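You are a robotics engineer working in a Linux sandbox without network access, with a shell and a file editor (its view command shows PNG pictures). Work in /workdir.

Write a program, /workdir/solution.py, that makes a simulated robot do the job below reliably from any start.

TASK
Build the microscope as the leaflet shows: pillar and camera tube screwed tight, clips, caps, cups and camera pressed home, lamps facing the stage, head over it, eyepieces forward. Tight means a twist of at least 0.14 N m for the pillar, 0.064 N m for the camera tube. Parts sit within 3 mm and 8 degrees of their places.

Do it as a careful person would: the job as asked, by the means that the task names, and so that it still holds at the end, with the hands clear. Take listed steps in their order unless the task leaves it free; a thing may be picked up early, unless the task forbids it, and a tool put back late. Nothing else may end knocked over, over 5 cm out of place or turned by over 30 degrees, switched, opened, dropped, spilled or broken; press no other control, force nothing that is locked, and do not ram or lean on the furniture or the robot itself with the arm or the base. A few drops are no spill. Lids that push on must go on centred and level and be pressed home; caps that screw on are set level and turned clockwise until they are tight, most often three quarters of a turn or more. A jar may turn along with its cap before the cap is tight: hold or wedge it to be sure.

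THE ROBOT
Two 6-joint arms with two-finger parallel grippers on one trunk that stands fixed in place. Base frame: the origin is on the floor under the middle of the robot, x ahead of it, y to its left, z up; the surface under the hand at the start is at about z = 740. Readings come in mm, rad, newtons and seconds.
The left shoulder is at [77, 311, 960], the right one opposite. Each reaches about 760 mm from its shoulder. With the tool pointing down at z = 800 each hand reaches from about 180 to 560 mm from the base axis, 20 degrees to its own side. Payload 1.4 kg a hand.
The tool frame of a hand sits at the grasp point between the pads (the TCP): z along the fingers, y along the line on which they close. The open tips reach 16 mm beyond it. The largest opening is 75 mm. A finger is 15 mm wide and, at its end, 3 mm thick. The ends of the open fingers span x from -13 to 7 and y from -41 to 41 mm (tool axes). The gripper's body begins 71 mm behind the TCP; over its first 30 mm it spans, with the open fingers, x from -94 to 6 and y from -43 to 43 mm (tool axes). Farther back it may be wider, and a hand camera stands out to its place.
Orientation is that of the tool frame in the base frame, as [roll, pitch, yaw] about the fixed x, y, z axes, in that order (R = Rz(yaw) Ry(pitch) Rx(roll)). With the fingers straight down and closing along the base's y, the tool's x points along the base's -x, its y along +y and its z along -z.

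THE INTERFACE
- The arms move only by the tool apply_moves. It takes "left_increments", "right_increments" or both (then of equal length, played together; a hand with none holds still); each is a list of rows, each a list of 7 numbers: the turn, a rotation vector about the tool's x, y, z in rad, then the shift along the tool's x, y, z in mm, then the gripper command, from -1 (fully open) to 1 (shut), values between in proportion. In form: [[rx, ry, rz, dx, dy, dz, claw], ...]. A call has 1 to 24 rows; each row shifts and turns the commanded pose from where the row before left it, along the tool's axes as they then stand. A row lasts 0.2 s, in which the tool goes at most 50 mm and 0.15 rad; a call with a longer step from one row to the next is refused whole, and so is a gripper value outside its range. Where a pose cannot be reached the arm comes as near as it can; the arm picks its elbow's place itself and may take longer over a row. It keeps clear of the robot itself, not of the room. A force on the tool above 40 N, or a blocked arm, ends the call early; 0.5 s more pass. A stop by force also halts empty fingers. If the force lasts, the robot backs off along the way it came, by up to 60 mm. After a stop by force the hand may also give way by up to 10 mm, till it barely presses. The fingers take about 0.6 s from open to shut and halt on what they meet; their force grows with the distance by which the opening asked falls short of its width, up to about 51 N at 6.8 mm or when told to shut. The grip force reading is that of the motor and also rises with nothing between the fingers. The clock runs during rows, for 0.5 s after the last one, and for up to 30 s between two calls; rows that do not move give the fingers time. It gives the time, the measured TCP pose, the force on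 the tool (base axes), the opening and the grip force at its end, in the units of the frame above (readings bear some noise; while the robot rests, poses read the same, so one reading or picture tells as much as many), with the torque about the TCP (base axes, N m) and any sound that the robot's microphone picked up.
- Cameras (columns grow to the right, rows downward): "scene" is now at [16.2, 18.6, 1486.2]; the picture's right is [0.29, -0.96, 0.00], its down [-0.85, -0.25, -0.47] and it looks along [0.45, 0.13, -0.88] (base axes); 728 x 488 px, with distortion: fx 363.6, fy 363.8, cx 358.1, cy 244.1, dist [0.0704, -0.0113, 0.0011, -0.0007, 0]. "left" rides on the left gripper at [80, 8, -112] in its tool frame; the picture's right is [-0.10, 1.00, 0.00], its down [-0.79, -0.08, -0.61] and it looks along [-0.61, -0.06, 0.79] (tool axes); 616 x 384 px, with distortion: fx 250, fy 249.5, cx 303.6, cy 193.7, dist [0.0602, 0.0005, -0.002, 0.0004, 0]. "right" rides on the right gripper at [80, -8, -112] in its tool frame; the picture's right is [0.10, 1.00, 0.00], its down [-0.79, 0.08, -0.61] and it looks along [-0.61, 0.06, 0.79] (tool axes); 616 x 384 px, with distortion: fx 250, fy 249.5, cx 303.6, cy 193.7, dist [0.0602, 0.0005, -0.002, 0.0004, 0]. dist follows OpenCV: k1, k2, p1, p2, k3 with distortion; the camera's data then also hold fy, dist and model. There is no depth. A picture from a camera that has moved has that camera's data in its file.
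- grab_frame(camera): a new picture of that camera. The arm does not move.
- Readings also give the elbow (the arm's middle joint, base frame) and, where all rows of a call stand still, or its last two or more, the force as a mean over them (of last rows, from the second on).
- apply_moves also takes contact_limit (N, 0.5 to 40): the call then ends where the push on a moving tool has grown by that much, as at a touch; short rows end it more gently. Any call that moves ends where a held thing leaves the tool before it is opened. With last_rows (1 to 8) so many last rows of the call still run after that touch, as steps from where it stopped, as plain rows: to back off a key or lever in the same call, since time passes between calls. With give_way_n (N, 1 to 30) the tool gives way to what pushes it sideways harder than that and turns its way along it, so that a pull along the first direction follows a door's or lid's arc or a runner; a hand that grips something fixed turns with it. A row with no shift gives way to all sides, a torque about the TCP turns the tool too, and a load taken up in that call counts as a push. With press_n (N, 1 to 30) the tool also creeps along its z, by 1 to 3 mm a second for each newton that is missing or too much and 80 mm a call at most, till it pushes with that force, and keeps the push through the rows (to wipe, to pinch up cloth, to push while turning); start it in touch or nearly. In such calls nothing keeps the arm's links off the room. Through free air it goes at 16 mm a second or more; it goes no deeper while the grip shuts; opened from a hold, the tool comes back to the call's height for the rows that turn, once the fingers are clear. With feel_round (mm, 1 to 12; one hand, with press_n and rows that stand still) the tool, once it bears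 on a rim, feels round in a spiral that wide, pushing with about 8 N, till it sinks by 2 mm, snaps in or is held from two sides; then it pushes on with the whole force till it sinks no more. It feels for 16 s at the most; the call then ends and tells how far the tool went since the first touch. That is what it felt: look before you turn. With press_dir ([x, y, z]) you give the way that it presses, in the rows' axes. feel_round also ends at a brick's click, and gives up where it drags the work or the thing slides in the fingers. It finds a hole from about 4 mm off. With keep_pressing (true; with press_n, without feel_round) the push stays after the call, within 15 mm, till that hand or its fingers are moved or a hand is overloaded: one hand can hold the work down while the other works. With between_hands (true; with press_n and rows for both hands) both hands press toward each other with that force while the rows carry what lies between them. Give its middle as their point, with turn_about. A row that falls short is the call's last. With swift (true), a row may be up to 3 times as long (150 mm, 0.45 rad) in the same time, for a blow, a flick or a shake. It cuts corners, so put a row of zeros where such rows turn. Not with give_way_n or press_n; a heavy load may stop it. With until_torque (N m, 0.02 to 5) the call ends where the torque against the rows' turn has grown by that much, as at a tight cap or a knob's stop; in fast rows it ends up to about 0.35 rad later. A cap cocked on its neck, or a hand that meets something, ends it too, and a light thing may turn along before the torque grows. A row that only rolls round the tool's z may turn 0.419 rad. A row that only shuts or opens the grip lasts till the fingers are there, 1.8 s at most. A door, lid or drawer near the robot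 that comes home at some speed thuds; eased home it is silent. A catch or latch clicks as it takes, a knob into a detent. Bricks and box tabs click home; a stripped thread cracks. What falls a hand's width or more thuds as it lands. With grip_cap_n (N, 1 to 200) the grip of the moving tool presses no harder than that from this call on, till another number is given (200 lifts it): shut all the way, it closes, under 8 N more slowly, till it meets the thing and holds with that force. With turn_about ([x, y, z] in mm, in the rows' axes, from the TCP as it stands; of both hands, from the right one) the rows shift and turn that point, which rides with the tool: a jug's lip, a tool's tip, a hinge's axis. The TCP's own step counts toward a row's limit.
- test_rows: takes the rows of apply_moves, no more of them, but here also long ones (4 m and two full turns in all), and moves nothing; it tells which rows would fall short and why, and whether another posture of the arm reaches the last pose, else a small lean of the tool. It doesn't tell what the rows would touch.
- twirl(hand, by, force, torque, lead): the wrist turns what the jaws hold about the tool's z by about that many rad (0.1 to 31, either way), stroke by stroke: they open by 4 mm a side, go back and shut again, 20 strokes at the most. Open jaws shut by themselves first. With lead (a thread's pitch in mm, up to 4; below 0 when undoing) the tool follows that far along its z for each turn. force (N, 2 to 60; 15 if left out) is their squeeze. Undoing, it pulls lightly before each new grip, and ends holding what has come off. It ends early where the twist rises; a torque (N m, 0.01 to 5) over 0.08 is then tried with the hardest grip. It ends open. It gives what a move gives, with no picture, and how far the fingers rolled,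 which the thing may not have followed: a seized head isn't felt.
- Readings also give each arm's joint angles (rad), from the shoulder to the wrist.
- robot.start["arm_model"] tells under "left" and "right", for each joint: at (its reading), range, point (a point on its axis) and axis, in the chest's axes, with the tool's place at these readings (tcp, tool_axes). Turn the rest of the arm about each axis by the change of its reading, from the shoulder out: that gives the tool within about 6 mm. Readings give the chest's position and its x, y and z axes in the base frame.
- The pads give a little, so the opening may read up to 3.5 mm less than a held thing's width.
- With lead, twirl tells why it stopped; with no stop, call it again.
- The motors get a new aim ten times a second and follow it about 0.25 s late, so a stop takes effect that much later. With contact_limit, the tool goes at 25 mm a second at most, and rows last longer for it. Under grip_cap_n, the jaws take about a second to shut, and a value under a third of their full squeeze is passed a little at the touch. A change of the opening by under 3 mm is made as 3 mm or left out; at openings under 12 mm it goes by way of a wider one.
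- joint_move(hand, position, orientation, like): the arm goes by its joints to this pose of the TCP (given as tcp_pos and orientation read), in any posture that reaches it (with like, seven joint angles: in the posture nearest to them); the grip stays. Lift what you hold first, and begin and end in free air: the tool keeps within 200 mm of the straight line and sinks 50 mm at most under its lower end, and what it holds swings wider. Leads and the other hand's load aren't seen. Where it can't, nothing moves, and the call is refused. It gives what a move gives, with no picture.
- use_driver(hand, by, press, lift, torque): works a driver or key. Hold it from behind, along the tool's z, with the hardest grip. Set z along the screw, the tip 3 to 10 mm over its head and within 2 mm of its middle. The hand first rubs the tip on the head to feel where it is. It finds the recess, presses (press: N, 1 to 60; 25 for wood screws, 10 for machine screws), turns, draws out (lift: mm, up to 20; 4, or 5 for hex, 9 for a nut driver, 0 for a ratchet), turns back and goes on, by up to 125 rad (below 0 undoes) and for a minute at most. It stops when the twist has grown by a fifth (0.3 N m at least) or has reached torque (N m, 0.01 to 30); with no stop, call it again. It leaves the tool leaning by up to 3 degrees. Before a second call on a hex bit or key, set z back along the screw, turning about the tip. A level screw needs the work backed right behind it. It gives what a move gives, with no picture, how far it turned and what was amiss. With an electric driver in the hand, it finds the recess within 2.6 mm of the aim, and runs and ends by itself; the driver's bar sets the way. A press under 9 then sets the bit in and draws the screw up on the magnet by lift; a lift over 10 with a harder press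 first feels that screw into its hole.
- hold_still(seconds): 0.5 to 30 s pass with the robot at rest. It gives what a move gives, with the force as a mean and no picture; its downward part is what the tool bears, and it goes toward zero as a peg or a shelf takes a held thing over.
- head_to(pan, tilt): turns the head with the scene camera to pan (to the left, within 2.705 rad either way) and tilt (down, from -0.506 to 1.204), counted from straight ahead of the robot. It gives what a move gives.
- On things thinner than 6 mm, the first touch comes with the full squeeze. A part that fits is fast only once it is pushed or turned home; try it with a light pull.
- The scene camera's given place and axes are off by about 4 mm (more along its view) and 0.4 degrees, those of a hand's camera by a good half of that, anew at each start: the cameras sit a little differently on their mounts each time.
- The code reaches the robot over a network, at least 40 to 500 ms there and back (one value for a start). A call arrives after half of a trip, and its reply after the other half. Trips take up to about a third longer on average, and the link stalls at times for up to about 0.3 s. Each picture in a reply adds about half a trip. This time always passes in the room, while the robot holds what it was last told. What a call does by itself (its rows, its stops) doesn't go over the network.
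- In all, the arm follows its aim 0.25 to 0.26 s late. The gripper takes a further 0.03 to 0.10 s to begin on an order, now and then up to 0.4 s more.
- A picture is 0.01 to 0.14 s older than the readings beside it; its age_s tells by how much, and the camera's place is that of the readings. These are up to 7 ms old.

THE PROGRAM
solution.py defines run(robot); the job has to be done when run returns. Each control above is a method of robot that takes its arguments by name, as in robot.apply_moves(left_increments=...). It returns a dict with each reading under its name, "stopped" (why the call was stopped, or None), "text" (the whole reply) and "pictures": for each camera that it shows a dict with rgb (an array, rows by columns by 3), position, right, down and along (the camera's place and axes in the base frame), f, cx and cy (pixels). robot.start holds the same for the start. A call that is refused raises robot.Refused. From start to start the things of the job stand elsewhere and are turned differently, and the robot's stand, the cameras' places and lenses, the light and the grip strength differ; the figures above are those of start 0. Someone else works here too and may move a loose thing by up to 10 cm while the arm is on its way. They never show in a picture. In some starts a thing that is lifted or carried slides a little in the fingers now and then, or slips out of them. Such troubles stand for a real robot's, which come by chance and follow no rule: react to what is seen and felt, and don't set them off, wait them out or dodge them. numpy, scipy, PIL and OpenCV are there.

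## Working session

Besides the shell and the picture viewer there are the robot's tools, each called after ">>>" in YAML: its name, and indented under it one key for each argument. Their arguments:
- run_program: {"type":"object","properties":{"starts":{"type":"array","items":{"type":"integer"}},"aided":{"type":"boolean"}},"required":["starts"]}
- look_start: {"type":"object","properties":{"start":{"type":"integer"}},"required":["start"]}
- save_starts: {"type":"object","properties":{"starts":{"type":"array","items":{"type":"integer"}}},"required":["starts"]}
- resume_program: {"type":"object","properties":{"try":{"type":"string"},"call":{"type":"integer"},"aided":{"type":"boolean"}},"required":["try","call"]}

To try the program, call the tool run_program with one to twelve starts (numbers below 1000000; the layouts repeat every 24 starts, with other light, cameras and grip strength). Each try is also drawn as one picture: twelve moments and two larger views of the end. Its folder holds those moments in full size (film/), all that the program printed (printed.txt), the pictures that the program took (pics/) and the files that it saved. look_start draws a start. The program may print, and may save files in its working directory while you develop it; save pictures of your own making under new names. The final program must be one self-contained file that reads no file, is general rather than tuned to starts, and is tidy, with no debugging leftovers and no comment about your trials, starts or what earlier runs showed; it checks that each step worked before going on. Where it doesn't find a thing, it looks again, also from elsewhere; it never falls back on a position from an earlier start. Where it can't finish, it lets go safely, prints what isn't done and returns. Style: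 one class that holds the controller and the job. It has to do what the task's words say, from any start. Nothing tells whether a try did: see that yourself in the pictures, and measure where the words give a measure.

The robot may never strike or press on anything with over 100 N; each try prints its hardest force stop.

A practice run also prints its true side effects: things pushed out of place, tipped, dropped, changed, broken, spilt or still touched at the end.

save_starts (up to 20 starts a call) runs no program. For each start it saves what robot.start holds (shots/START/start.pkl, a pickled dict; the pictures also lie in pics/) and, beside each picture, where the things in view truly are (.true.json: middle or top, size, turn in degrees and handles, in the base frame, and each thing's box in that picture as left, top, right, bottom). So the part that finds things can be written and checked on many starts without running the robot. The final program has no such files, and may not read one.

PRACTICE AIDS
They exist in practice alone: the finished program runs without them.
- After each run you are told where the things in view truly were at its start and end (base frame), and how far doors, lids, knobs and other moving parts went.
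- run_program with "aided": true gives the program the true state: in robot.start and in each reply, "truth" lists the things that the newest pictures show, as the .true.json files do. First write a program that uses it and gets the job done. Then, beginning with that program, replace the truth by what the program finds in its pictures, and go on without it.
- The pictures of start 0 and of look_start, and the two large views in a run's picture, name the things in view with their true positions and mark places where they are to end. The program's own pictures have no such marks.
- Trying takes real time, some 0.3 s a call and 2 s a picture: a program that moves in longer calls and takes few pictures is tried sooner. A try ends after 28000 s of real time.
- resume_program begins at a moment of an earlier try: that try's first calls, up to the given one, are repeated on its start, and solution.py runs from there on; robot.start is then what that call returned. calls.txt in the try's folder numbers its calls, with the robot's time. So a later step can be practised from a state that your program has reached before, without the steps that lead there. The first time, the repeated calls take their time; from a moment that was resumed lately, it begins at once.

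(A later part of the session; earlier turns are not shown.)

>>> run_program:
  starts: [168,169,170,171,173,174,175,180,181,184,185,186]
  aided: true

```text
start 168: the program ran to its end; ended at 3575 s after 1744 calls; force stops 1, the hardest at 40 N; side effects: none; picture: runs/045_start168/film.png
truly, at the start (base frame, mm): microscope base middle [455.0, 130.0, 760.0], turned -91.0 degrees; blue filter middle [314.0, 537.0, 755.0], turned -90.0 degrees; stage plate middle [314.0, 457.0, 756.0], turned -90.0 degrees; spot lamp middle [461.0, 598.0, 748.0], turned 132.0 degrees; spot lamp middle [235.0, 143.0, 748.0], turned -15.0 degrees; spacer sleeve middle [605.0, 297.0, 775.0], turned -25.0 degrees; focus arm middle [490.0, 438.0, 763.0], turned -2.0 degrees; microscope head middle [485.0, -49.0, 809.0], turned 69.0 degrees; eyepiece middle [302.0, 34.0, 763.0], turned 71.0 degrees; eyepiece middle [384.0, -10.0, 763.0], turned -113.0 degrees; stage clip middle [406.0, 409.0, 745.0], turned 124.0 degrees; pillar middle [528.0, -152.0, 824.0], turned -92.0 degrees; pillar cap middle [332.0, -241.0, 748.0], turned 20.0 degrees; camera tube middle [488.0, -306.0, 755.0], turned -148.0 degrees; microscope camera middle [364.0, -180.0, 758.0], turned 8.0 degrees; eye cup middle [426.0, -227.0, 747.0], turned 99.0 degrees
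truly, at the end (base frame, mm): microscope base middle [456.0, 130.0, 760.0], turned -91.0 degrees; stage plate middle [426.0, 130.0, 761.0], turned -86.0 degrees; spot lamp middle [466.0, 80.0, 787.0], turned -143.0 degrees; spot lamp middle [468.0, 181.0, 787.0], turned -39.0 degrees; spacer sleeve middle [531.0, 129.0, 805.0], turned -47.0 degrees; focus arm middle [472.0, 131.0, 862.0], turned -92.0 degrees; microscope head middle [407.0, 132.0, 884.0], turned -90.0 degrees; eyepiece middle [366.0, 161.0, 940.0], turned 17.0 degrees; eyepiece middle [366.0, 105.0, 941.0], turned -112.0 degrees; stage clip middle [450.0, 153.0, 765.0], turned -91.0 degrees; pillar middle [531.0, 129.0, 849.0], turned -96.0 degrees; pillar cap middle [530.0, 129.0, 929.0], turned 51.0 degrees; camera tube middle [433.0, 132.0, 937.0], turned -48.0 degrees; microscope camera middle [433.0, 132.0, 969.0], turned 89.0 degrees; eye cup middle [352.0, 105.0, 963.0], turned 180.0 degrees; eye cup middle [353.0, 161.0, 963.0], turned 141.0 degrees
The microscope is built.

start 169: the program ran to its end; ended at 2999 s after 1586 calls; force stops 0; side effects: none; picture: runs/045_start169/film.png
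truly, at the start (base frame, mm): microscope base middle [477.0, 32.0, 760.0], turned -86.0 degrees; blue filter middle [314.0, 437.0, 755.0], turned -90.0 degrees; stage plate middle [314.0, 357.0, 756.0], turned -90.0 degrees; spot lamp middle [406.0, 303.0, 749.0], turned -136.0 degrees; spot lamp middle [218.0, 173.0, 748.0], turned -2.0 degrees; spacer sleeve middle [581.0, 160.0, 775.0], turned 168.0 degrees; focus arm middle [528.0, 301.0, 763.0], turned -126.0 degrees; microscope head middle [500.0, -168.0, 811.0], turned -90.0 degrees; eyepiece middle [292.0, -184.0, 763.0], turned 124.0 degrees; eyepiece middle [290.0, 53.0, 763.0], turned -174.0 degrees; stage clip middle [501.0, 416.0, 745.0], turned -33.0 degrees; stage clip middle [365.0, 263.0, 750.0], turned -153.0 degrees; pillar middle [519.0, -268.0, 824.0], turned -90.0 degrees; pillar cap middle [379.0, -165.0, 748.0], turned -174.0 degrees; camera tube middle [307.0, -98.0, 755.0], turned 133.0 degrees; microscope camera middle [370.0, -222.0, 758.0], turned 128.0 degrees
truly, at the end (base frame, mm): microscope base middle [478.0, 32.0, 760.0], turned -86.0 degrees; stage plate middle [448.0, 29.0, 761.0], turned 150.0 degrees; spot lamp middle [493.0, -17.0, 787.0], turned -139.0 degrees; spot lamp middle [485.0, 84.0, 787.0], turned -34.0 degrees; spacer sleeve middle [553.0, 38.0, 805.0], turned -171.0 degrees; focus arm middle [494.0, 34.0, 862.0], turned -87.0 degrees; microscope head middle [429.0, 30.0, 884.0], turned -85.0 degrees; eyepiece middle [391.0, -2.0, 940.0], turned 92.0 degrees; eyepiece middle [386.0, 54.0, 940.0], turned 163.0 degrees; stage clip middle [473.0, 10.0, 765.0], turned -85.0 degrees; stage clip middle [470.0, 54.0, 765.0], turned -87.0 degrees; pillar middle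 [552.0, 38.0, 849.0], turned -86.0 degrees; pillar cap middle [552.0, 38.0, 929.0], turned -137.0 degrees; camera tube middle [455.0, 32.0, 937.0], turned -86.0 degrees; microscope camera middle [454.0, 32.0, 969.0], turned -169.0 degrees; eye cup middle [377.0, -3.0, 963.0], turned -70.0 degrees
The microscope is built.

start 170: the program ran to its end; ended at 3314 s after 1506 calls; force stops 0; side effects: none; picture: runs/045_start170/film.png
truly, at the start (base frame, mm): microscope base middle [466.0, -17.0, 760.0], turned -88.0 degrees; blue filter middle [320.0, 414.0, 755.0], turned -90.0 degrees; stage plate middle [321.0, 334.0, 756.0], turned -90.0 degrees; spot lamp middle [223.0, -128.0, 748.0], turned -19.0 degrees; spot lamp middle [309.0, -157.0, 748.0], turned 99.0 degrees; spacer sleeve middle [517.0, 431.0, 775.0], turned 87.0 degrees; focus arm middle [532.0, 207.0, 763.0], turned -79.0 degrees; microscope head middle [490.0, -205.0, 811.0], turned -90.0 degrees; eyepiece middle [604.0, -189.0, 763.0], turned -4.0 degrees; eyepiece middle [293.0, -393.0, 763.0], turned 63.0 degrees; stage clip middle [456.0, 127.0, 745.0], turned 54.0 degrees; stage clip middle [301.0, -40.0, 745.0], turned 16.0 degrees; pillar middle [509.0, -305.0, 824.0], turned -90.0 degrees; pillar cap middle [404.0, -330.0, 748.0], turned -79.0 degrees; camera tube middle [295.0, 98.0, 755.0], turned -19.0 degrees; microscope camera middle [483.0, -410.0, 758.0], turned 177.0 degrees
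truly, at the end (base frame, mm): microscope base middle [466.0, -17.0, 760.0], turned -88.0 degrees; stage plate middle [437.0, -17.0, 761.0], turned 159.0 degrees; spot lamp middle [476.0, 34.0, 787.0], turned -36.0 degrees; spacer sleeve middle [541.0, -14.0, 805.0], turned 30.0 degrees; focus arm middle [483.0, -15.0, 862.0], turned -89.0 degrees; microscope head middle [417.0, -18.0, 884.0], turned -88.0 degrees; eyepiece middle [376.0, -47.0, 941.0], turned 58.0 degrees; eyepiece middle [375.0, 9.0, 941.0], turned -176.0 degrees; stage clip middle [461.0, -39.0, 765.0], turned -86.0 degrees; stage clip middle [459.0, 5.0, 765.0], turned -88.0 degrees; pillar middle [541.0, -14.0, 849.0], turned -101.0 degrees; pillar cap middle [541.0, -14.0, 929.0], turned 7.0 degrees; camera tube middle [443.0, -17.0, 937.0], turned -80.0 degrees; microscope camera middle [442.0, -17.0, 969.0], turned -176.0 degrees; eye cup middle [363.0, -47.0, 963.0], turned -61.0 degrees; eye cup middle [362.0, 9.0, 963.0], turned -169.0 degrees
The microscope is built.

start 171: the program ran to its end; ended at 2694 s after 1410 calls; force stops 0; side effects: none; picture: runs/045_start171/film.png
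truly, at the start (base frame, mm): microscope base middle [447.0, 43.0, 760.0], turned -95.0 degrees; blue filter middle [244.0, 420.0, 755.0], turned -90.0 degrees; stage plate middle [244.0, 340.0, 756.0], turned -90.0 degrees; spot lamp middle [389.0, 436.0, 748.0], turned -122.0 degrees; spot lamp middle [359.0, 533.0, 748.0], turned 126.0 degrees; spacer sleeve middle [400.0, 189.0, 775.0], turned -53.0 degrees; focus arm middle [563.0, 384.0, 763.0], turned 86.0 degrees; microscope head middle [496.0, -118.0, 807.0], turned -93.0 degrees; eyepiece middle [286.0, 103.0, 763.0], turned 55.0 degrees; eyepiece middle [338.0, -98.0, 763.0], turned -156.0 degrees; stage clip middle [301.0, 441.0, 750.0], turned 96.0 degrees; stage clip middle [209.0, 43.0, 745.0], turned 143.0 degrees; pillar middle [459.0, -255.0, 824.0], turned -90.0 degrees; pillar cap middle [334.0, -265.0, 748.0], turned 80.0 degrees; camera tube middle [268.0, -235.0, 755.0], turned -104.0 degrees; microscope camera middle [293.0, -328.0, 758.0], turned 115.0 degrees
truly, at the end (base frame, mm): microscope base middle [448.0, 43.0, 760.0], turned -95.0 degrees; stage plate middle [418.0, 45.0, 761.0], turned 76.0 degrees; spot lamp middle [454.0, -9.0, 787.0], turned -148.0 degrees; spot lamp middle [464.0, 92.0, 787.0], turned -43.0 degrees; spacer sleeve middle [522.0, 36.0, 805.0], turned 0.0 degrees; focus arm middle [464.0, 42.0, 862.0], turned -96.0 degrees; microscope head middle [399.0, 48.0, 884.0], turned -95.0 degrees; eyepiece middle [361.0, 79.0, 941.0], turned -120.0 degrees; eyepiece middle [356.0, 23.0, 940.0], turned -169.0 degrees; stage clip middle [443.0, 65.0, 765.0], turned -95.0 degrees; stage clip middle [439.0, 21.0, 765.0], turned -95.0 degrees; pillar middle [522.0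, 36.0, 849.0], turned -91.0 degrees; pillar cap middle [522.0, 36.0, 929.0], turned 106.0 degrees; camera tube middle [425.0, 45.0, 937.0], turned -94.0 degrees; microscope camera middle [425.0, 45.0, 969.0], turned -93.0 degrees; eye cup middle [347.0, 80.0, 963.0], turned -66.0 degrees
The microscope is built.

start 173: the program ran to its end; ended at 3598 s after 1666 calls; force stops 0; side effects: none; picture: runs/045_start173/film.png
truly, at the start (base frame, mm): microscope base middle [593.0, 158.0, 760.0], turned -98.0 degrees; blue filter middle [415.0, 572.0, 755.0], turned -89.0 degrees; stage plate middle [416.0, 492.0, 756.0], turned -89.0 degrees; spot lamp middle [314.0, 307.0, 748.0], turned -37.0 degrees; spot lamp middle [331.0, 560.0, 752.0], turned -109.0 degrees; spacer sleeve middle [529.0, 535.0, 775.0], turned -31.0 degrees; focus arm middle [632.0, 386.0, 763.0], turned -157.0 degrees; microscope head middle [776.0, -157.0, 802.0], turned -112.0 degrees; eyepiece middle [455.0, -35.0, 763.0], turned 68.0 degrees; eyepiece middle [371.0, 213.0, 763.0], turned -146.0 degrees; stage clip middle [323.0, 425.0, 745.0], turned 118.0 degrees; stage clip middle [598.0, 529.0, 745.0], turned 52.0 degrees; pillar middle [639.0, -172.0, 824.0], turned -78.0 degrees; pillar cap middle [386.0, -204.0, 748.0], turned -63.0 degrees; camera tube middle [370.0, -142.0, 755.0], turned 7.0 degrees; microscope camera middle [544.0, -303.0, 758.0], turned 98.0 degrees
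truly, at the end (base frame, mm): microscope base middle [594.0, 158.0, 760.0], turned -98.0 degrees; stage plate middle [564.0, 163.0, 761.0], turned -115.0 degrees; spot lamp middle [612.0, 207.0, 787.0], turned -47.0 degrees; spot lamp middle [597.0, 106.0, 787.0], turned -149.0 degrees; spacer sleeve middle [668.0, 148.0, 805.0], turned -120.0 degrees; focus arm middle [610.0, 157.0, 862.0], turned -100.0 degrees; microscope head middle [545.0, 167.0, 884.0], turned -100.0 degrees; eyepiece middle [500.0, 146.0, 940.0], turned 117.0 degrees; eyepiece middle [509.0, 202.0, 940.0], turned 112.0 degrees; stage clip middle [591.0, 182.0, 765.0], turned -101.0 degrees; stage clip middle [584.0, 138.0, 765.0], turned -99.0 degrees; pillar middle [668.0, 147.0, 849.0], turned -11.0 degrees; pillar cap middle [668.0, 147.0, 929.0], turned -38.0 degrees; camera tube middle [571.0, 163.0, 937.0], turned -160.0 degrees; microscope camera middle [570.0, 163.0, 969.0], turned -100.0 degrees; eye cup middle [487.0, 149.0, 963.0], turned -147.0 degrees
The microscope is built.

start 174: the program ran to its end; ended at 3626 s after 1857 calls; force stops 0; side effects: none; picture: runs/045_start174/film.png
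truly, at the start (base frame, mm): microscope base middle [530.0, 34.0, 760.0], turned -87.0 degrees; blue filter middle [351.0, 464.0, 755.0], turned -89.0 degrees; stage plate middle [352.0, 384.0, 756.0], turned -89.0 degrees; spot lamp middle [293.0, 359.0, 753.0], turned -35.0 degrees; spot lamp middle [391.0, 325.0, 753.0], turned 31.0 degrees; spacer sleeve middle [491.0, 430.0, 775.0], turned -63.0 degrees; focus arm middle [595.0, 259.0, 763.0], turned -19.0 degrees; microscope head middle [738.0, -299.0, 772.0], turned 82.0 degrees; eyepiece middle [298.0, 131.0, 763.0], turned 10.0 degrees; eyepiece middle [375.0, 106.0, 763.0], turned 137.0 degrees; stage clip middle [314.0, 21.0, 745.0], turned 131.0 degrees; stage clip middle [394.0, 471.0, 750.0], turned 9.0 degrees; pillar middle [566.0, -295.0, 824.0], turned -99.0 degrees; pillar cap middle [454.0, -111.0, 748.0], turned 34.0 degrees; camera tube middle [374.0, -318.0, 755.0], turned 108.0 degrees; microscope camera middle [351.0, -110.0, 758.0], turned 165.0 degrees
truly, at the end (base frame, mm): microscope base middle [531.0, 34.0, 760.0], turned -87.0 degrees; stage plate middle [501.0, 33.0, 761.0], turned 156.0 degrees; spot lamp middle [539.0, 86.0, 787.0], turned -35.0 degrees; spot lamp middle [545.0, -16.0, 787.0], turned -139.0 degrees; spacer sleeve middle [606.0, 38.0, 805.0], turned -148.0 degrees; focus arm middle [547.0, 36.0, 862.0], turned -88.0 degrees; microscope head middle [482.0, 33.0, 884.0], turned -87.0 degrees; eyepiece middle [443.0, 3.0, 940.0], turned 11.0 degrees; eyepiece middle [440.0, 59.0, 941.0], turned 117.0 degrees; stage clip middle [526.0, 12.0, 765.0], turned -87.0 degrees; stage clip middle [523.0, 56.0, 765.0], turned -86.0 degrees; pillar middle [606.0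, 38.0, 849.0], turned -83.0 degrees; pillar cap middle [606.0, 38.0, 929.0], turned 55.0 degrees; camera tube middle [508.0, 34.0, 937.0], turned -93.0 degrees; microscope camera middle [508.0, 34.0, 969.0], turned 95.0 degrees; eye cup middle [427.0, 59.0, 963.0], turned 126.0 degrees
The microscope is built.

start 175: the program ran to its end; ended at 3685 s after 1929 calls; force stops 0; side effects: none; picture: runs/045_start175/film.png
truly, at the start (base frame, mm): microscope base middle [488.0, -11.0, 760.0], turned -92.0 degrees; blue filter middle [364.0, 387.0, 755.0], turned -90.0 degrees; stage plate middle [364.0, 307.0, 756.0], turned -90.0 degrees; spot lamp middle [287.0, 174.0, 751.0], turned 68.0 degrees; spot lamp middle [318.0, 113.0, 748.0], turned 97.0 degrees; spacer sleeve middle [312.0, 472.0, 775.0], turned 138.0 degrees; focus arm middle [605.0, 235.0, 763.0], turned 44.0 degrees; microscope head middle [637.0, -248.0, 772.0], turned 27.0 degrees; eyepiece middle [534.0, 118.0, 763.0], turned 149.0 degrees; eyepiece middle [336.0, -474.0, 763.0], turned -11.0 degrees; stage clip middle [338.0, 236.0, 750.0], turned 33.0 degrees; stage clip middle [270.0, 289.0, 745.0], turned 92.0 degrees; pillar middle [547.0, -322.0, 824.0], turned -91.0 degrees; pillar cap middle [301.0, -248.0, 748.0], turned -12.0 degrees; camera tube middle [400.0, -183.0, 755.0], turned -161.0 degrees; microscope camera middle [348.0, -384.0, 758.0], turned -133.0 degrees
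truly, at the end (base frame, mm): microscope base middle [489.0, -11.0, 760.0], turned -92.0 degrees; stage plate middle [459.0, -10.0, 761.0], turned 173.0 degrees; spot lamp middle [498.0, -62.0, 787.0], turned -144.0 degrees; spot lamp middle [502.0, 39.0, 787.0], turned -39.0 degrees; spacer sleeve middle [564.0, -14.0, 805.0], turned 41.0 degrees; focus arm middle [505.0, -11.0, 862.0], turned -93.0 degrees; microscope head middle [440.0, -8.0, 884.0], turned -91.0 degrees; eyepiece middle [398.0, -35.0, 940.0], turned 114.0 degrees; eyepiece middle [400.0, 21.0, 940.0], turned 153.0 degrees; stage clip middle [482.0, -33.0, 765.0], turned -93.0 degrees; stage clip middle [483.0, 11.0, 765.0], turned -93.0 degrees; pillar middle [564.0, -14.0, 849.0], turned -28.0 degrees; pillar cap middle [564.0, -14.0, 929.0], turned -47.0 degrees; camera tube middle [466.0, -9.0, 937.0], turned -82.0 degrees; microscope camera middle [466.0, -9.0, 969.0], turned -178.0 degrees; eye cup middle [385.0, -35.0, 963.0], turned -110.0 degrees
The microscope is built.

start 180: the program ran to its end; ended at 4792 s after 1741 calls; force stops 0; side effects: none; picture: runs/045_start180/film.png
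truly, at the start (base frame, mm): microscope base middle [471.0, 102.0, 760.0], turned -82.0 degrees; blue filter middle [347.0, 522.0, 755.0], turned -84.0 degrees; stage plate middle [356.0, 442.0, 756.0], turned -84.0 degrees; spot lamp middle [665.0, 212.0, 748.0], turned 174.0 degrees; spot lamp middle [547.0, 452.0, 748.0], turned 4.0 degrees; spacer sleeve middle [562.0, 531.0, 775.0], turned -131.0 degrees; focus arm middle [553.0, 331.0, 763.0], turned 62.0 degrees; microscope head middle [372.0, -115.0, 802.0], turned -63.0 degrees; eyepiece middle [300.0, 81.0, 763.0], turned -103.0 degrees; eyepiece middle [339.0, -277.0, 763.0], turned 143.0 degrees; stage clip middle [338.0, 329.0, 750.0], turned 84.0 degrees; stage clip middle [683.0, 406.0, 745.0], turned -81.0 degrees; pillar middle [533.0, -204.0, 824.0], turned -93.0 degrees; pillar cap middle [414.0, -220.0, 748.0], turned 124.0 degrees; camera tube middle [420.0, -295.0, 755.0], turned -111.0 degrees; microscope camera middle [663.0, -21.0, 758.0], turned 29.0 degrees
truly, at the end (base frame, mm): microscope base middle [471.0, 102.0, 760.0], turned -82.0 degrees; stage plate middle [442.0, 98.0, 761.0], turned 170.0 degrees; spot lamp middle [475.0, 155.0, 787.0], turned -33.0 degrees; spot lamp middle [547.0, 452.0, 748.0], turned 4.0 degrees; spacer sleeve middle [562.0, 531.0, 775.0], turned -131.0 degrees; focus arm middle [553.0, 331.0, 763.0], turned 62.0 degrees; microscope head middle [372.0, -115.0, 802.0], turned -63.0 degrees; eyepiece middle [300.0, 81.0, 763.0], turned -103.0 degrees; eyepiece middle [339.0, -277.0, 763.0], turned 143.0 degrees; stage clip middle [338.0, 329.0, 750.0], turned 84.0 degrees; stage clip middle [462.0, 123.0, 765.0], turned -80.0 degrees; pillar middle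 [533.0, -204.0, 824.0], turned -93.0 degrees; pillar cap middle [414.0, -220.0, 748.0], turned 124.0 degrees; camera tube middle [420.0, -295.0, 755.0], turned -111.0 degrees; microscope camera middle [284.0, 168.0, 758.0], turned 87.0 degrees; eye cup middle [535.0, -285.0, 747.0], turned -57.0 degrees

start 181: the program ran to its end; ended at 2979 s after 1710 calls; force stops 1, the hardest at 40 N; side effects: none; picture: runs/045_start181/film.png
truly, at the start (base frame, mm): microscope base middle [598.0, 166.0, 760.0], turned 12.0 degrees; blue filter middle [348.0, 499.0, 755.0], turned -88.0 degrees; stage plate middle [351.0, 419.0, 756.0], turned -88.0 degrees; spot lamp middle [433.0, 241.0, 748.0], turned -178.0 degrees; spot lamp middle [286.0, 164.0, 748.0], turned 154.0 degrees; spacer sleeve middle [578.0, 574.0, 775.0], turned -99.0 degrees; focus arm middle [601.0, 453.0, 763.0], turned 100.0 degrees; microscope head middle [474.0, -204.0, 802.0], turned 89.0 degrees; eyepiece middle [329.0, -68.0, 763.0], turned 86.0 degrees; eyepiece middle [432.0, 121.0, 763.0], turned 26.0 degrees; stage clip middle [471.0, 362.0, 745.0], turned 141.0 degrees; stage clip middle [464.0, 565.0, 745.0], turned -137.0 degrees; pillar middle [559.0, -155.0, 824.0], turned -90.0 degrees; pillar cap middle [375.0, 89.0, 748.0], turned 124.0 degrees; camera tube middle [625.0, -230.0, 755.0], turned 175.0 degrees; microscope camera middle [731.0, -164.0, 758.0], turned 161.0 degrees
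truly, at the end (base frame, mm): microscope base middle [599.0, 166.0, 760.0], turned 11.0 degrees; stage plate middle [605.0, 137.0, 761.0], turned -64.0 degrees; spot lamp middle [646.0, 188.0, 787.0], turned -45.0 degrees; spot lamp middle [547.0, 168.0, 787.0], turned 64.0 degrees; spacer sleeve middle [584.0, 240.0, 805.0], turned -147.0 degrees; focus arm middle [597.0, 183.0, 862.0], turned 12.0 degrees; microscope head middle [610.0, 119.0, 884.0], turned 12.0 degrees; eyepiece middle [590.0, 73.0, 940.0], turned 27.0 degrees; eyepiece middle [645.0, 84.0, 941.0], turned 14.0 degrees; stage clip middle [579.0, 156.0, 765.0], turned 11.0 degrees; stage clip middle [623.0, 165.0, 765.0], turned 14.0 degrees; pillar middle [585.0, 240.0, 849.0], turned 3.0 degrees; pillar cap middle [585.0, 240.0, 929.0], turned 101.0 degrees; camera tube middle [604.0, 144.0, 937.0], turned 141.0 degrees; microscope camera middle [604.0, 144.0, 969.0], turned -169.0 degrees; eye cup middle [593.0, 60.0, 963.0], turned 140.0 degrees
The microscope is built.

start 184: the program ran to its end; ended at 3362 s after 1597 calls; force stops 0; side effects: none; picture: runs/045_start184/film.png
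truly, at the start (base frame, mm): microscope base middle [539.0, 66.0, 760.0], turned -86.0 degrees; blue filter middle [454.0, 473.0, 755.0], turned -92.0 degrees; stage plate middle [450.0, 393.0, 756.0], turned -92.0 degrees; spot lamp middle [507.0, 503.0, 751.0], turned -123.0 degrees; spot lamp middle [610.0, 516.0, 748.0], turned 167.0 degrees; spacer sleeve middle [614.0, 459.0, 775.0], turned -40.0 degrees; focus arm middle [627.0, 220.0, 763.0], turned -93.0 degrees; microscope head middle [745.0, -190.0, 782.0], turned -136.0 degrees; eyepiece middle [418.0, -112.0, 763.0], turned -21.0 degrees; eyepiece middle [516.0, -378.0, 763.0], turned -91.0 degrees; stage clip middle [421.0, 323.0, 750.0], turned -121.0 degrees; stage clip middle [444.0, 513.0, 748.0], turned 53.0 degrees; pillar middle [629.0, -249.0, 824.0], turned -91.0 degrees; pillar cap middle [516.0, -433.0, 748.0], turned 121.0 degrees; camera tube middle [369.0, -248.0, 755.0], turned -172.0 degrees; microscope camera middle [374.0, -9.0, 758.0], turned 10.0 degrees
truly, at the end (base frame, mm): microscope base middle [540.0, 66.0, 760.0], turned -86.0 degrees; stage plate middle [510.0, 64.0, 761.0], turned -171.0 degrees; spot lamp middle [548.0, 117.0, 787.0], turned -30.0 degrees; spot lamp middle [555.0, 17.0, 787.0], turned -142.0 degrees; spacer sleeve middle [615.0, 71.0, 805.0], turned -64.0 degrees; focus arm middle [556.0, 68.0, 862.0], turned -86.0 degrees; microscope head middle [337.0, -137.0, 789.0], turned -21.0 degrees; eyepiece middle [435.0, -315.0, 764.0], turned -89.0 degrees; eyepiece middle [516.0, -378.0, 763.0], turned -91.0 degrees; stage clip middle [532.0, 87.0, 765.0], turned -85.0 degrees; stage clip middle [535.0, 43.0, 765.0], turned -82.0 degrees; pillar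 middle [615.0, 72.0, 849.0], turned -82.0 degrees; pillar cap middle [614.0, 72.0, 929.0], turned -143.0 degrees; camera tube middle [415.0, -375.0, 755.0], turned 180.0 degrees; microscope camera middle [338.0, 104.0, 758.0], turned 3.0 degrees; eye cup middle [493.0, -235.0, 747.0], turned 1.0 degrees
Not done: the head on the arm: no hand reaches the head and its seat.
Not done: the tube on the head: its turn has not come.
Not done: the camera on the tube: its turn has not come.
Not done: the eyepiece on the head: its turn has not come.
Not done: the eyepiece on the head: its turn has not come.
Not done: the cup on the eyepiece: its turn has not come.
Not done: the cup on the eyepiece: its turn has not come.

start 185: the program ran to its end; ended at 3591 s after 1873 calls; force stops 0; side effects: none; picture: runs/045_start185/film.png
truly, at the start (base frame, mm): microscope base middle [498.0, 157.0, 760.0], turned -90.0 degrees; blue filter middle [372.0, 527.0, 755.0], turned -87.0 degrees; stage plate middle [376.0, 447.0, 756.0], turned -87.0 degrees; spot lamp middle [391.0, 300.0, 753.0], turned 178.0 degrees; spot lamp middle [340.0, 617.0, 748.0], turned -57.0 degrees; spacer sleeve middle [541.0, 570.0, 775.0], turned -96.0 degrees; focus arm middle [629.0, 364.0, 763.0], turned 166.0 degrees; microscope head middle [409.0, -5.0, 802.0], turned 74.0 degrees; eyepiece middle [401.0, -184.0, 763.0], turned -155.0 degrees; eyepiece middle [346.0, -232.0, 763.0], turned 32.0 degrees; stage clip middle [623.0, 607.0, 745.0], turned 17.0 degrees; stage clip middle [335.0, 167.0, 745.0], turned 49.0 degrees; pillar middle [558.0, -134.0, 824.0], turned -89.0 degrees; pillar cap middle [684.0, -165.0, 748.0], turned -152.0 degrees; camera tube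 middle [380.0, -121.0, 755.0], turned 16.0 degrees; microscope camera middle [536.0, -236.0, 758.0], turned 23.0 degrees
truly, at the end (base frame, mm): microscope base middle [499.0, 156.0, 760.0], turned -90.0 degrees; stage plate middle [469.0, 156.0, 761.0], turned -70.0 degrees; spot lamp middle [510.0, 207.0, 787.0], turned -39.0 degrees; spot lamp middle [510.0, 106.0, 787.0], turned -141.0 degrees; spacer sleeve middle [574.0, 157.0, 805.0], turned -169.0 degrees; focus arm middle [515.0, 157.0, 862.0], turned -91.0 degrees; microscope head middle [450.0, 158.0, 884.0], turned -89.0 degrees; eyepiece middle [409.0, 185.0, 940.0], turned -77.0 degrees; eyepiece middle [409.0, 129.0, 940.0], turned 136.0 degrees; stage clip middle [493.0, 135.0, 765.0], turned -91.0 degrees; stage clip middle [492.0, 178.0, 765.0], turned -89.0 degrees; pillar middle [574.0, 157.0, 849.0], turned -112.0 degrees; pillar cap middle [573.0, 157.0, 929.0], turned 5.0 degrees; camera tube middle [476.0, 158.0, 937.0], turned -80.0 degrees; microscope camera middle [476.0, 158.0, 969.0], turned 95.0 degrees; eye cup middle [395.0, 185.0, 963.0], turned 21.0 degrees
The microscope is built.

start 186: the program ran to its end; ended at 4581 s after 2030 calls; force stops 0; side effects: none; picture: runs/045_start186/film.png
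truly, at the start (base frame, mm): microscope base middle [538.0, 134.0, 760.0], turned -88.0 degrees; blue filter middle [383.0, 575.0, 755.0], turned -92.0 degrees; stage plate middle [380.0, 495.0, 756.0], turned -92.0 degrees; spot lamp middle [317.0, -12.0, 748.0], turned -38.0 degrees; spot lamp middle [522.0, 459.0, 748.0], turned -118.0 degrees; spacer sleeve middle [565.0, 560.0, 775.0], turned -60.0 degrees; focus arm middle [652.0, 470.0, 763.0], turned 85.0 degrees; microscope head middle [461.0, -146.0, 807.0], turned 108.0 degrees; eyepiece middle [462.0, -308.0, 763.0], turned -169.0 degrees; eyepiece middle [410.0, -271.0, 763.0], turned -166.0 degrees; stage clip middle [445.0, 424.0, 749.0], turned -54.0 degrees; stage clip middle [296.0, 262.0, 745.0], turned -88.0 degrees; pillar middle [542.0, -173.0, 824.0], turned -80.0 degrees; pillar cap middle [664.0, -61.0, 748.0], turned 87.0 degrees; camera tube middle [506.0, 317.0, 755.0], turned 139.0 degrees; microscope camera middle [328.0, -177.0, 758.0], turned -35.0 degrees
truly, at the end (base frame, mm): microscope base middle [539.0, 134.0, 760.0], turned -88.0 degrees; stage plate middle [509.0, 133.0, 761.0], turned -96.0 degrees; spot lamp middle [548.0, 185.0, 787.0], turned -36.0 degrees; spacer sleeve middle [613.0, 137.0, 805.0], turned -131.0 degrees; focus arm middle [555.0, 135.0, 862.0], turned -88.0 degrees; microscope head middle [489.0, 133.0, 884.0], turned -87.0 degrees; stage clip middle [531.0, 156.0, 765.0], turned -87.0 degrees; stage clip middle [533.0, 112.0, 765.0], turned -89.0 degrees; pillar middle [613.0, 137.0, 849.0], turned -42.0 degrees; pillar cap middle [613.0, 137.0, 929.0], turned 178.0 degrees; microscope camera middle [515.0, 134.0, 969.0], turned 1.0 degrees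; eye cup middle [772.0, -213.0, 747.0], turned 107.0 degrees; grey parts board middle [519.0, -106.0, 761.0], turned -80.0 degrees; leaflet middle [801.0, 146.0, 873.0], turned -88.0 degrees; grey parts board middle [378.0, 463.0, 750.0], turned -92.0 degrees
```

```bash
cd /workdir/dev; python story.py 045 2>&1 | cut -c1-420; for s in 168 169 170 171 173 174 175 180 181 184 185 186; do echo $s $(grep "SAVED" ../runs/045_start$s/log.txt | tail -1); done
```

```text
045_start168 filt:146 plat:56 clip:200 {240 clip could not be laid down flat} clip:214 {418 left arm stopped: stopped in row 8 (left hand): held thing left tool; 462 clip is not in grip; 517 left arm stopped: stopped in row 1 (left hand): force on tool passed i} lamp:56 lamp:63 pill:145 slee:34 arm:47 cap:95 head:114 tube:171 {1272 tube does not get tight} head:41 came:42 eyep:37 eyep:49 cup:42 cup:69 {1559 cup has b
045_start169 filt:146 plat:93 clip:94 clip:198 {401 clip could not be laid down flat} lamp:71 lamp:111 pill:163 slee:39 arm:40 cap:59 head:70 tube:143 head:40 came:42 eyep:44 eyep:43 cup:44 cup:40 head:49 lamp:19 lamp:24 
045_start170 filt:164 {75 arm has been moved} plat:89 clip:109 clip:164 lamp:67 lamp:108 pill:137 slee:42 arm:50 cap:48 head:43 tube:138 head:29 came:47 eyep:38 eyep:46 cup:50 cup:41 head:32 lamp:21 head:27 
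045_start171 filt:144 plat:70 clip:80 clip:129 lamp:55 lamp:112 pill:153 slee:40 arm:81 cap:46 head:44 tube:135 head:27 came:38 eyep:40 eyep:41 cup:44 cup:44 head:37 lamp:18 lamp:18 
045_start173 filt:158 {82 filter is not in grip} plat:83 clip:133 clip:118 lamp:41 lamp:62 pill:151 slee:39 arm:57 cap:41 head:109 tube:202 {997 tube has been moved} head:25 came:83 eyep:37 eyep:38 cup:45 cup:44 head:32 lamp:25 lamp:56 head:48 lamp:37 
045_start174 filt:148 {18 left arm stopped: out of reach} plat:94 clip:95 clip:236 lamp:72 lamp:108 pill:240 slee:36 arm:56 cap:51 head:148 tube:154 head:72 came:42 eyep:47 eyep:63 cup:47 cup:43 head:34 lamp:24 lamp:31 
045_start175 filt:153 plat:64 clip:175 {249 clip could not be laid down flat} clip:158 {422 clip could not be laid down flat} lamp:44 lamp:62 pill:178 slee:40 arm:87 cap:34 head:214 {1016 head is not in grip x2} tube:131 head:28 came:46 eyep:59 eyep:231 {1613 eyepiece does not go in; 1632 eyepiece has been moved} cup:43 cup:50 head:36 lamp:23 lamp:23 head:35 
045_start180 filt:241 {109 (arm LOST cup[216.  33.  -0.] lamp LOST clip LOST clip LOST); 187 (arm LOST lamp LOST clip LOST clip LOST)} plat:86 clip:524 {382 (arm LOST lamp LOST clip[ 141. -505.   -1.] clip[  72. -504.   -1.]); 382 no hand reaches clip and its seat x2; 484 (arm LOST lamp LOST clip LOST clip[  54. -504.   -2.]); 484 no hand reaches clip and its seat; 555 (arm LOST lamp LOST clip[  91. -503.   24.] clip
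045_start181 filt:157 plat:98 {227 left arm stopped: stopped in row 5 (left hand): force on tool passed i} clip:151 clip:149 lamp:105 lamp:75 pill:209 slee:41 arm:38 cap:45 head:94 tube:203 head:18 came:85 eyep:42 eyep:35 cup:57 cup:39 head:34 FAILED lamp:2 {1675 no hand can turn lamp x8} lamp:19 
045_start184 filt:160 plat:75 clip:107 clip:171 {362 clip is not in grip x2} lamp:95 lamp:109 pill:294 {947 pillar does not get tight x3} slee:38 arm:41 cap:85 FAILED head:422 {1242 head could not be laid down flat; 1331 no hand reaches head and its seat x7} 
045_start185 filt:133 {80 (cup[-52. 288.   0.])} plat:62 clip:195 {224 clip could not be laid down flat; 265 something is in way at clip} clip:235 {434 clip is not in grip x2; 509 clip has been moved} lamp:61 lamp:277 {881 right arm cannot reach} pill:153 slee:38 arm:66 cap:84 head:97 tube:135 head:19 came:47 eyep:55 eyep:41 cup:43 cup:47 head:36 lamp:19 lamp:17 
045_start186 filt:147 plat:77 clip:134 clip:113 lamp:145 lamp:109 pill:165 slee:41 arm:77 cap:89 head:114 tube:151 head:22 came:62 eyep:46 eyep:37 cup:41 FAILED cup:350 {1591 cup is not in grip; 1605 (cup[ 346. -388. -216.]); 1605 no hand reaches cup and its seat x7} head:85 lamp:21 
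168 1729 == SAVED head clock 3538 cpu 353 real 5096
169 1572 == SAVED lamp clock 2966 cpu 285 real 4304
170 1490 == SAVED head clock 3265 cpu 262 real 4471
171 1396 == SAVED lamp clock 2660 cpu 281 real 4062
173 1664 == SAVED lamp clock 3588 cpu 211 real 4749
174 1841 == SAVED lamp clock 3579 cpu 242 real 5143
175 1914 == SAVED head clock 3648 cpu 281 real 5066
180 1730 == SAVED search clock 4733 cpu 1412 real 6250
181 1696 == SAVED lamp clock 2945 cpu 234 real 4325
184 1597 == SAVED head clock 3361 cpu 354 real 4057
185 1860 == SAVED lamp clock 3555 cpu 466 real 5119
186 2026 == SAVED lamp clock 4559 cpu 443 real 6278
```

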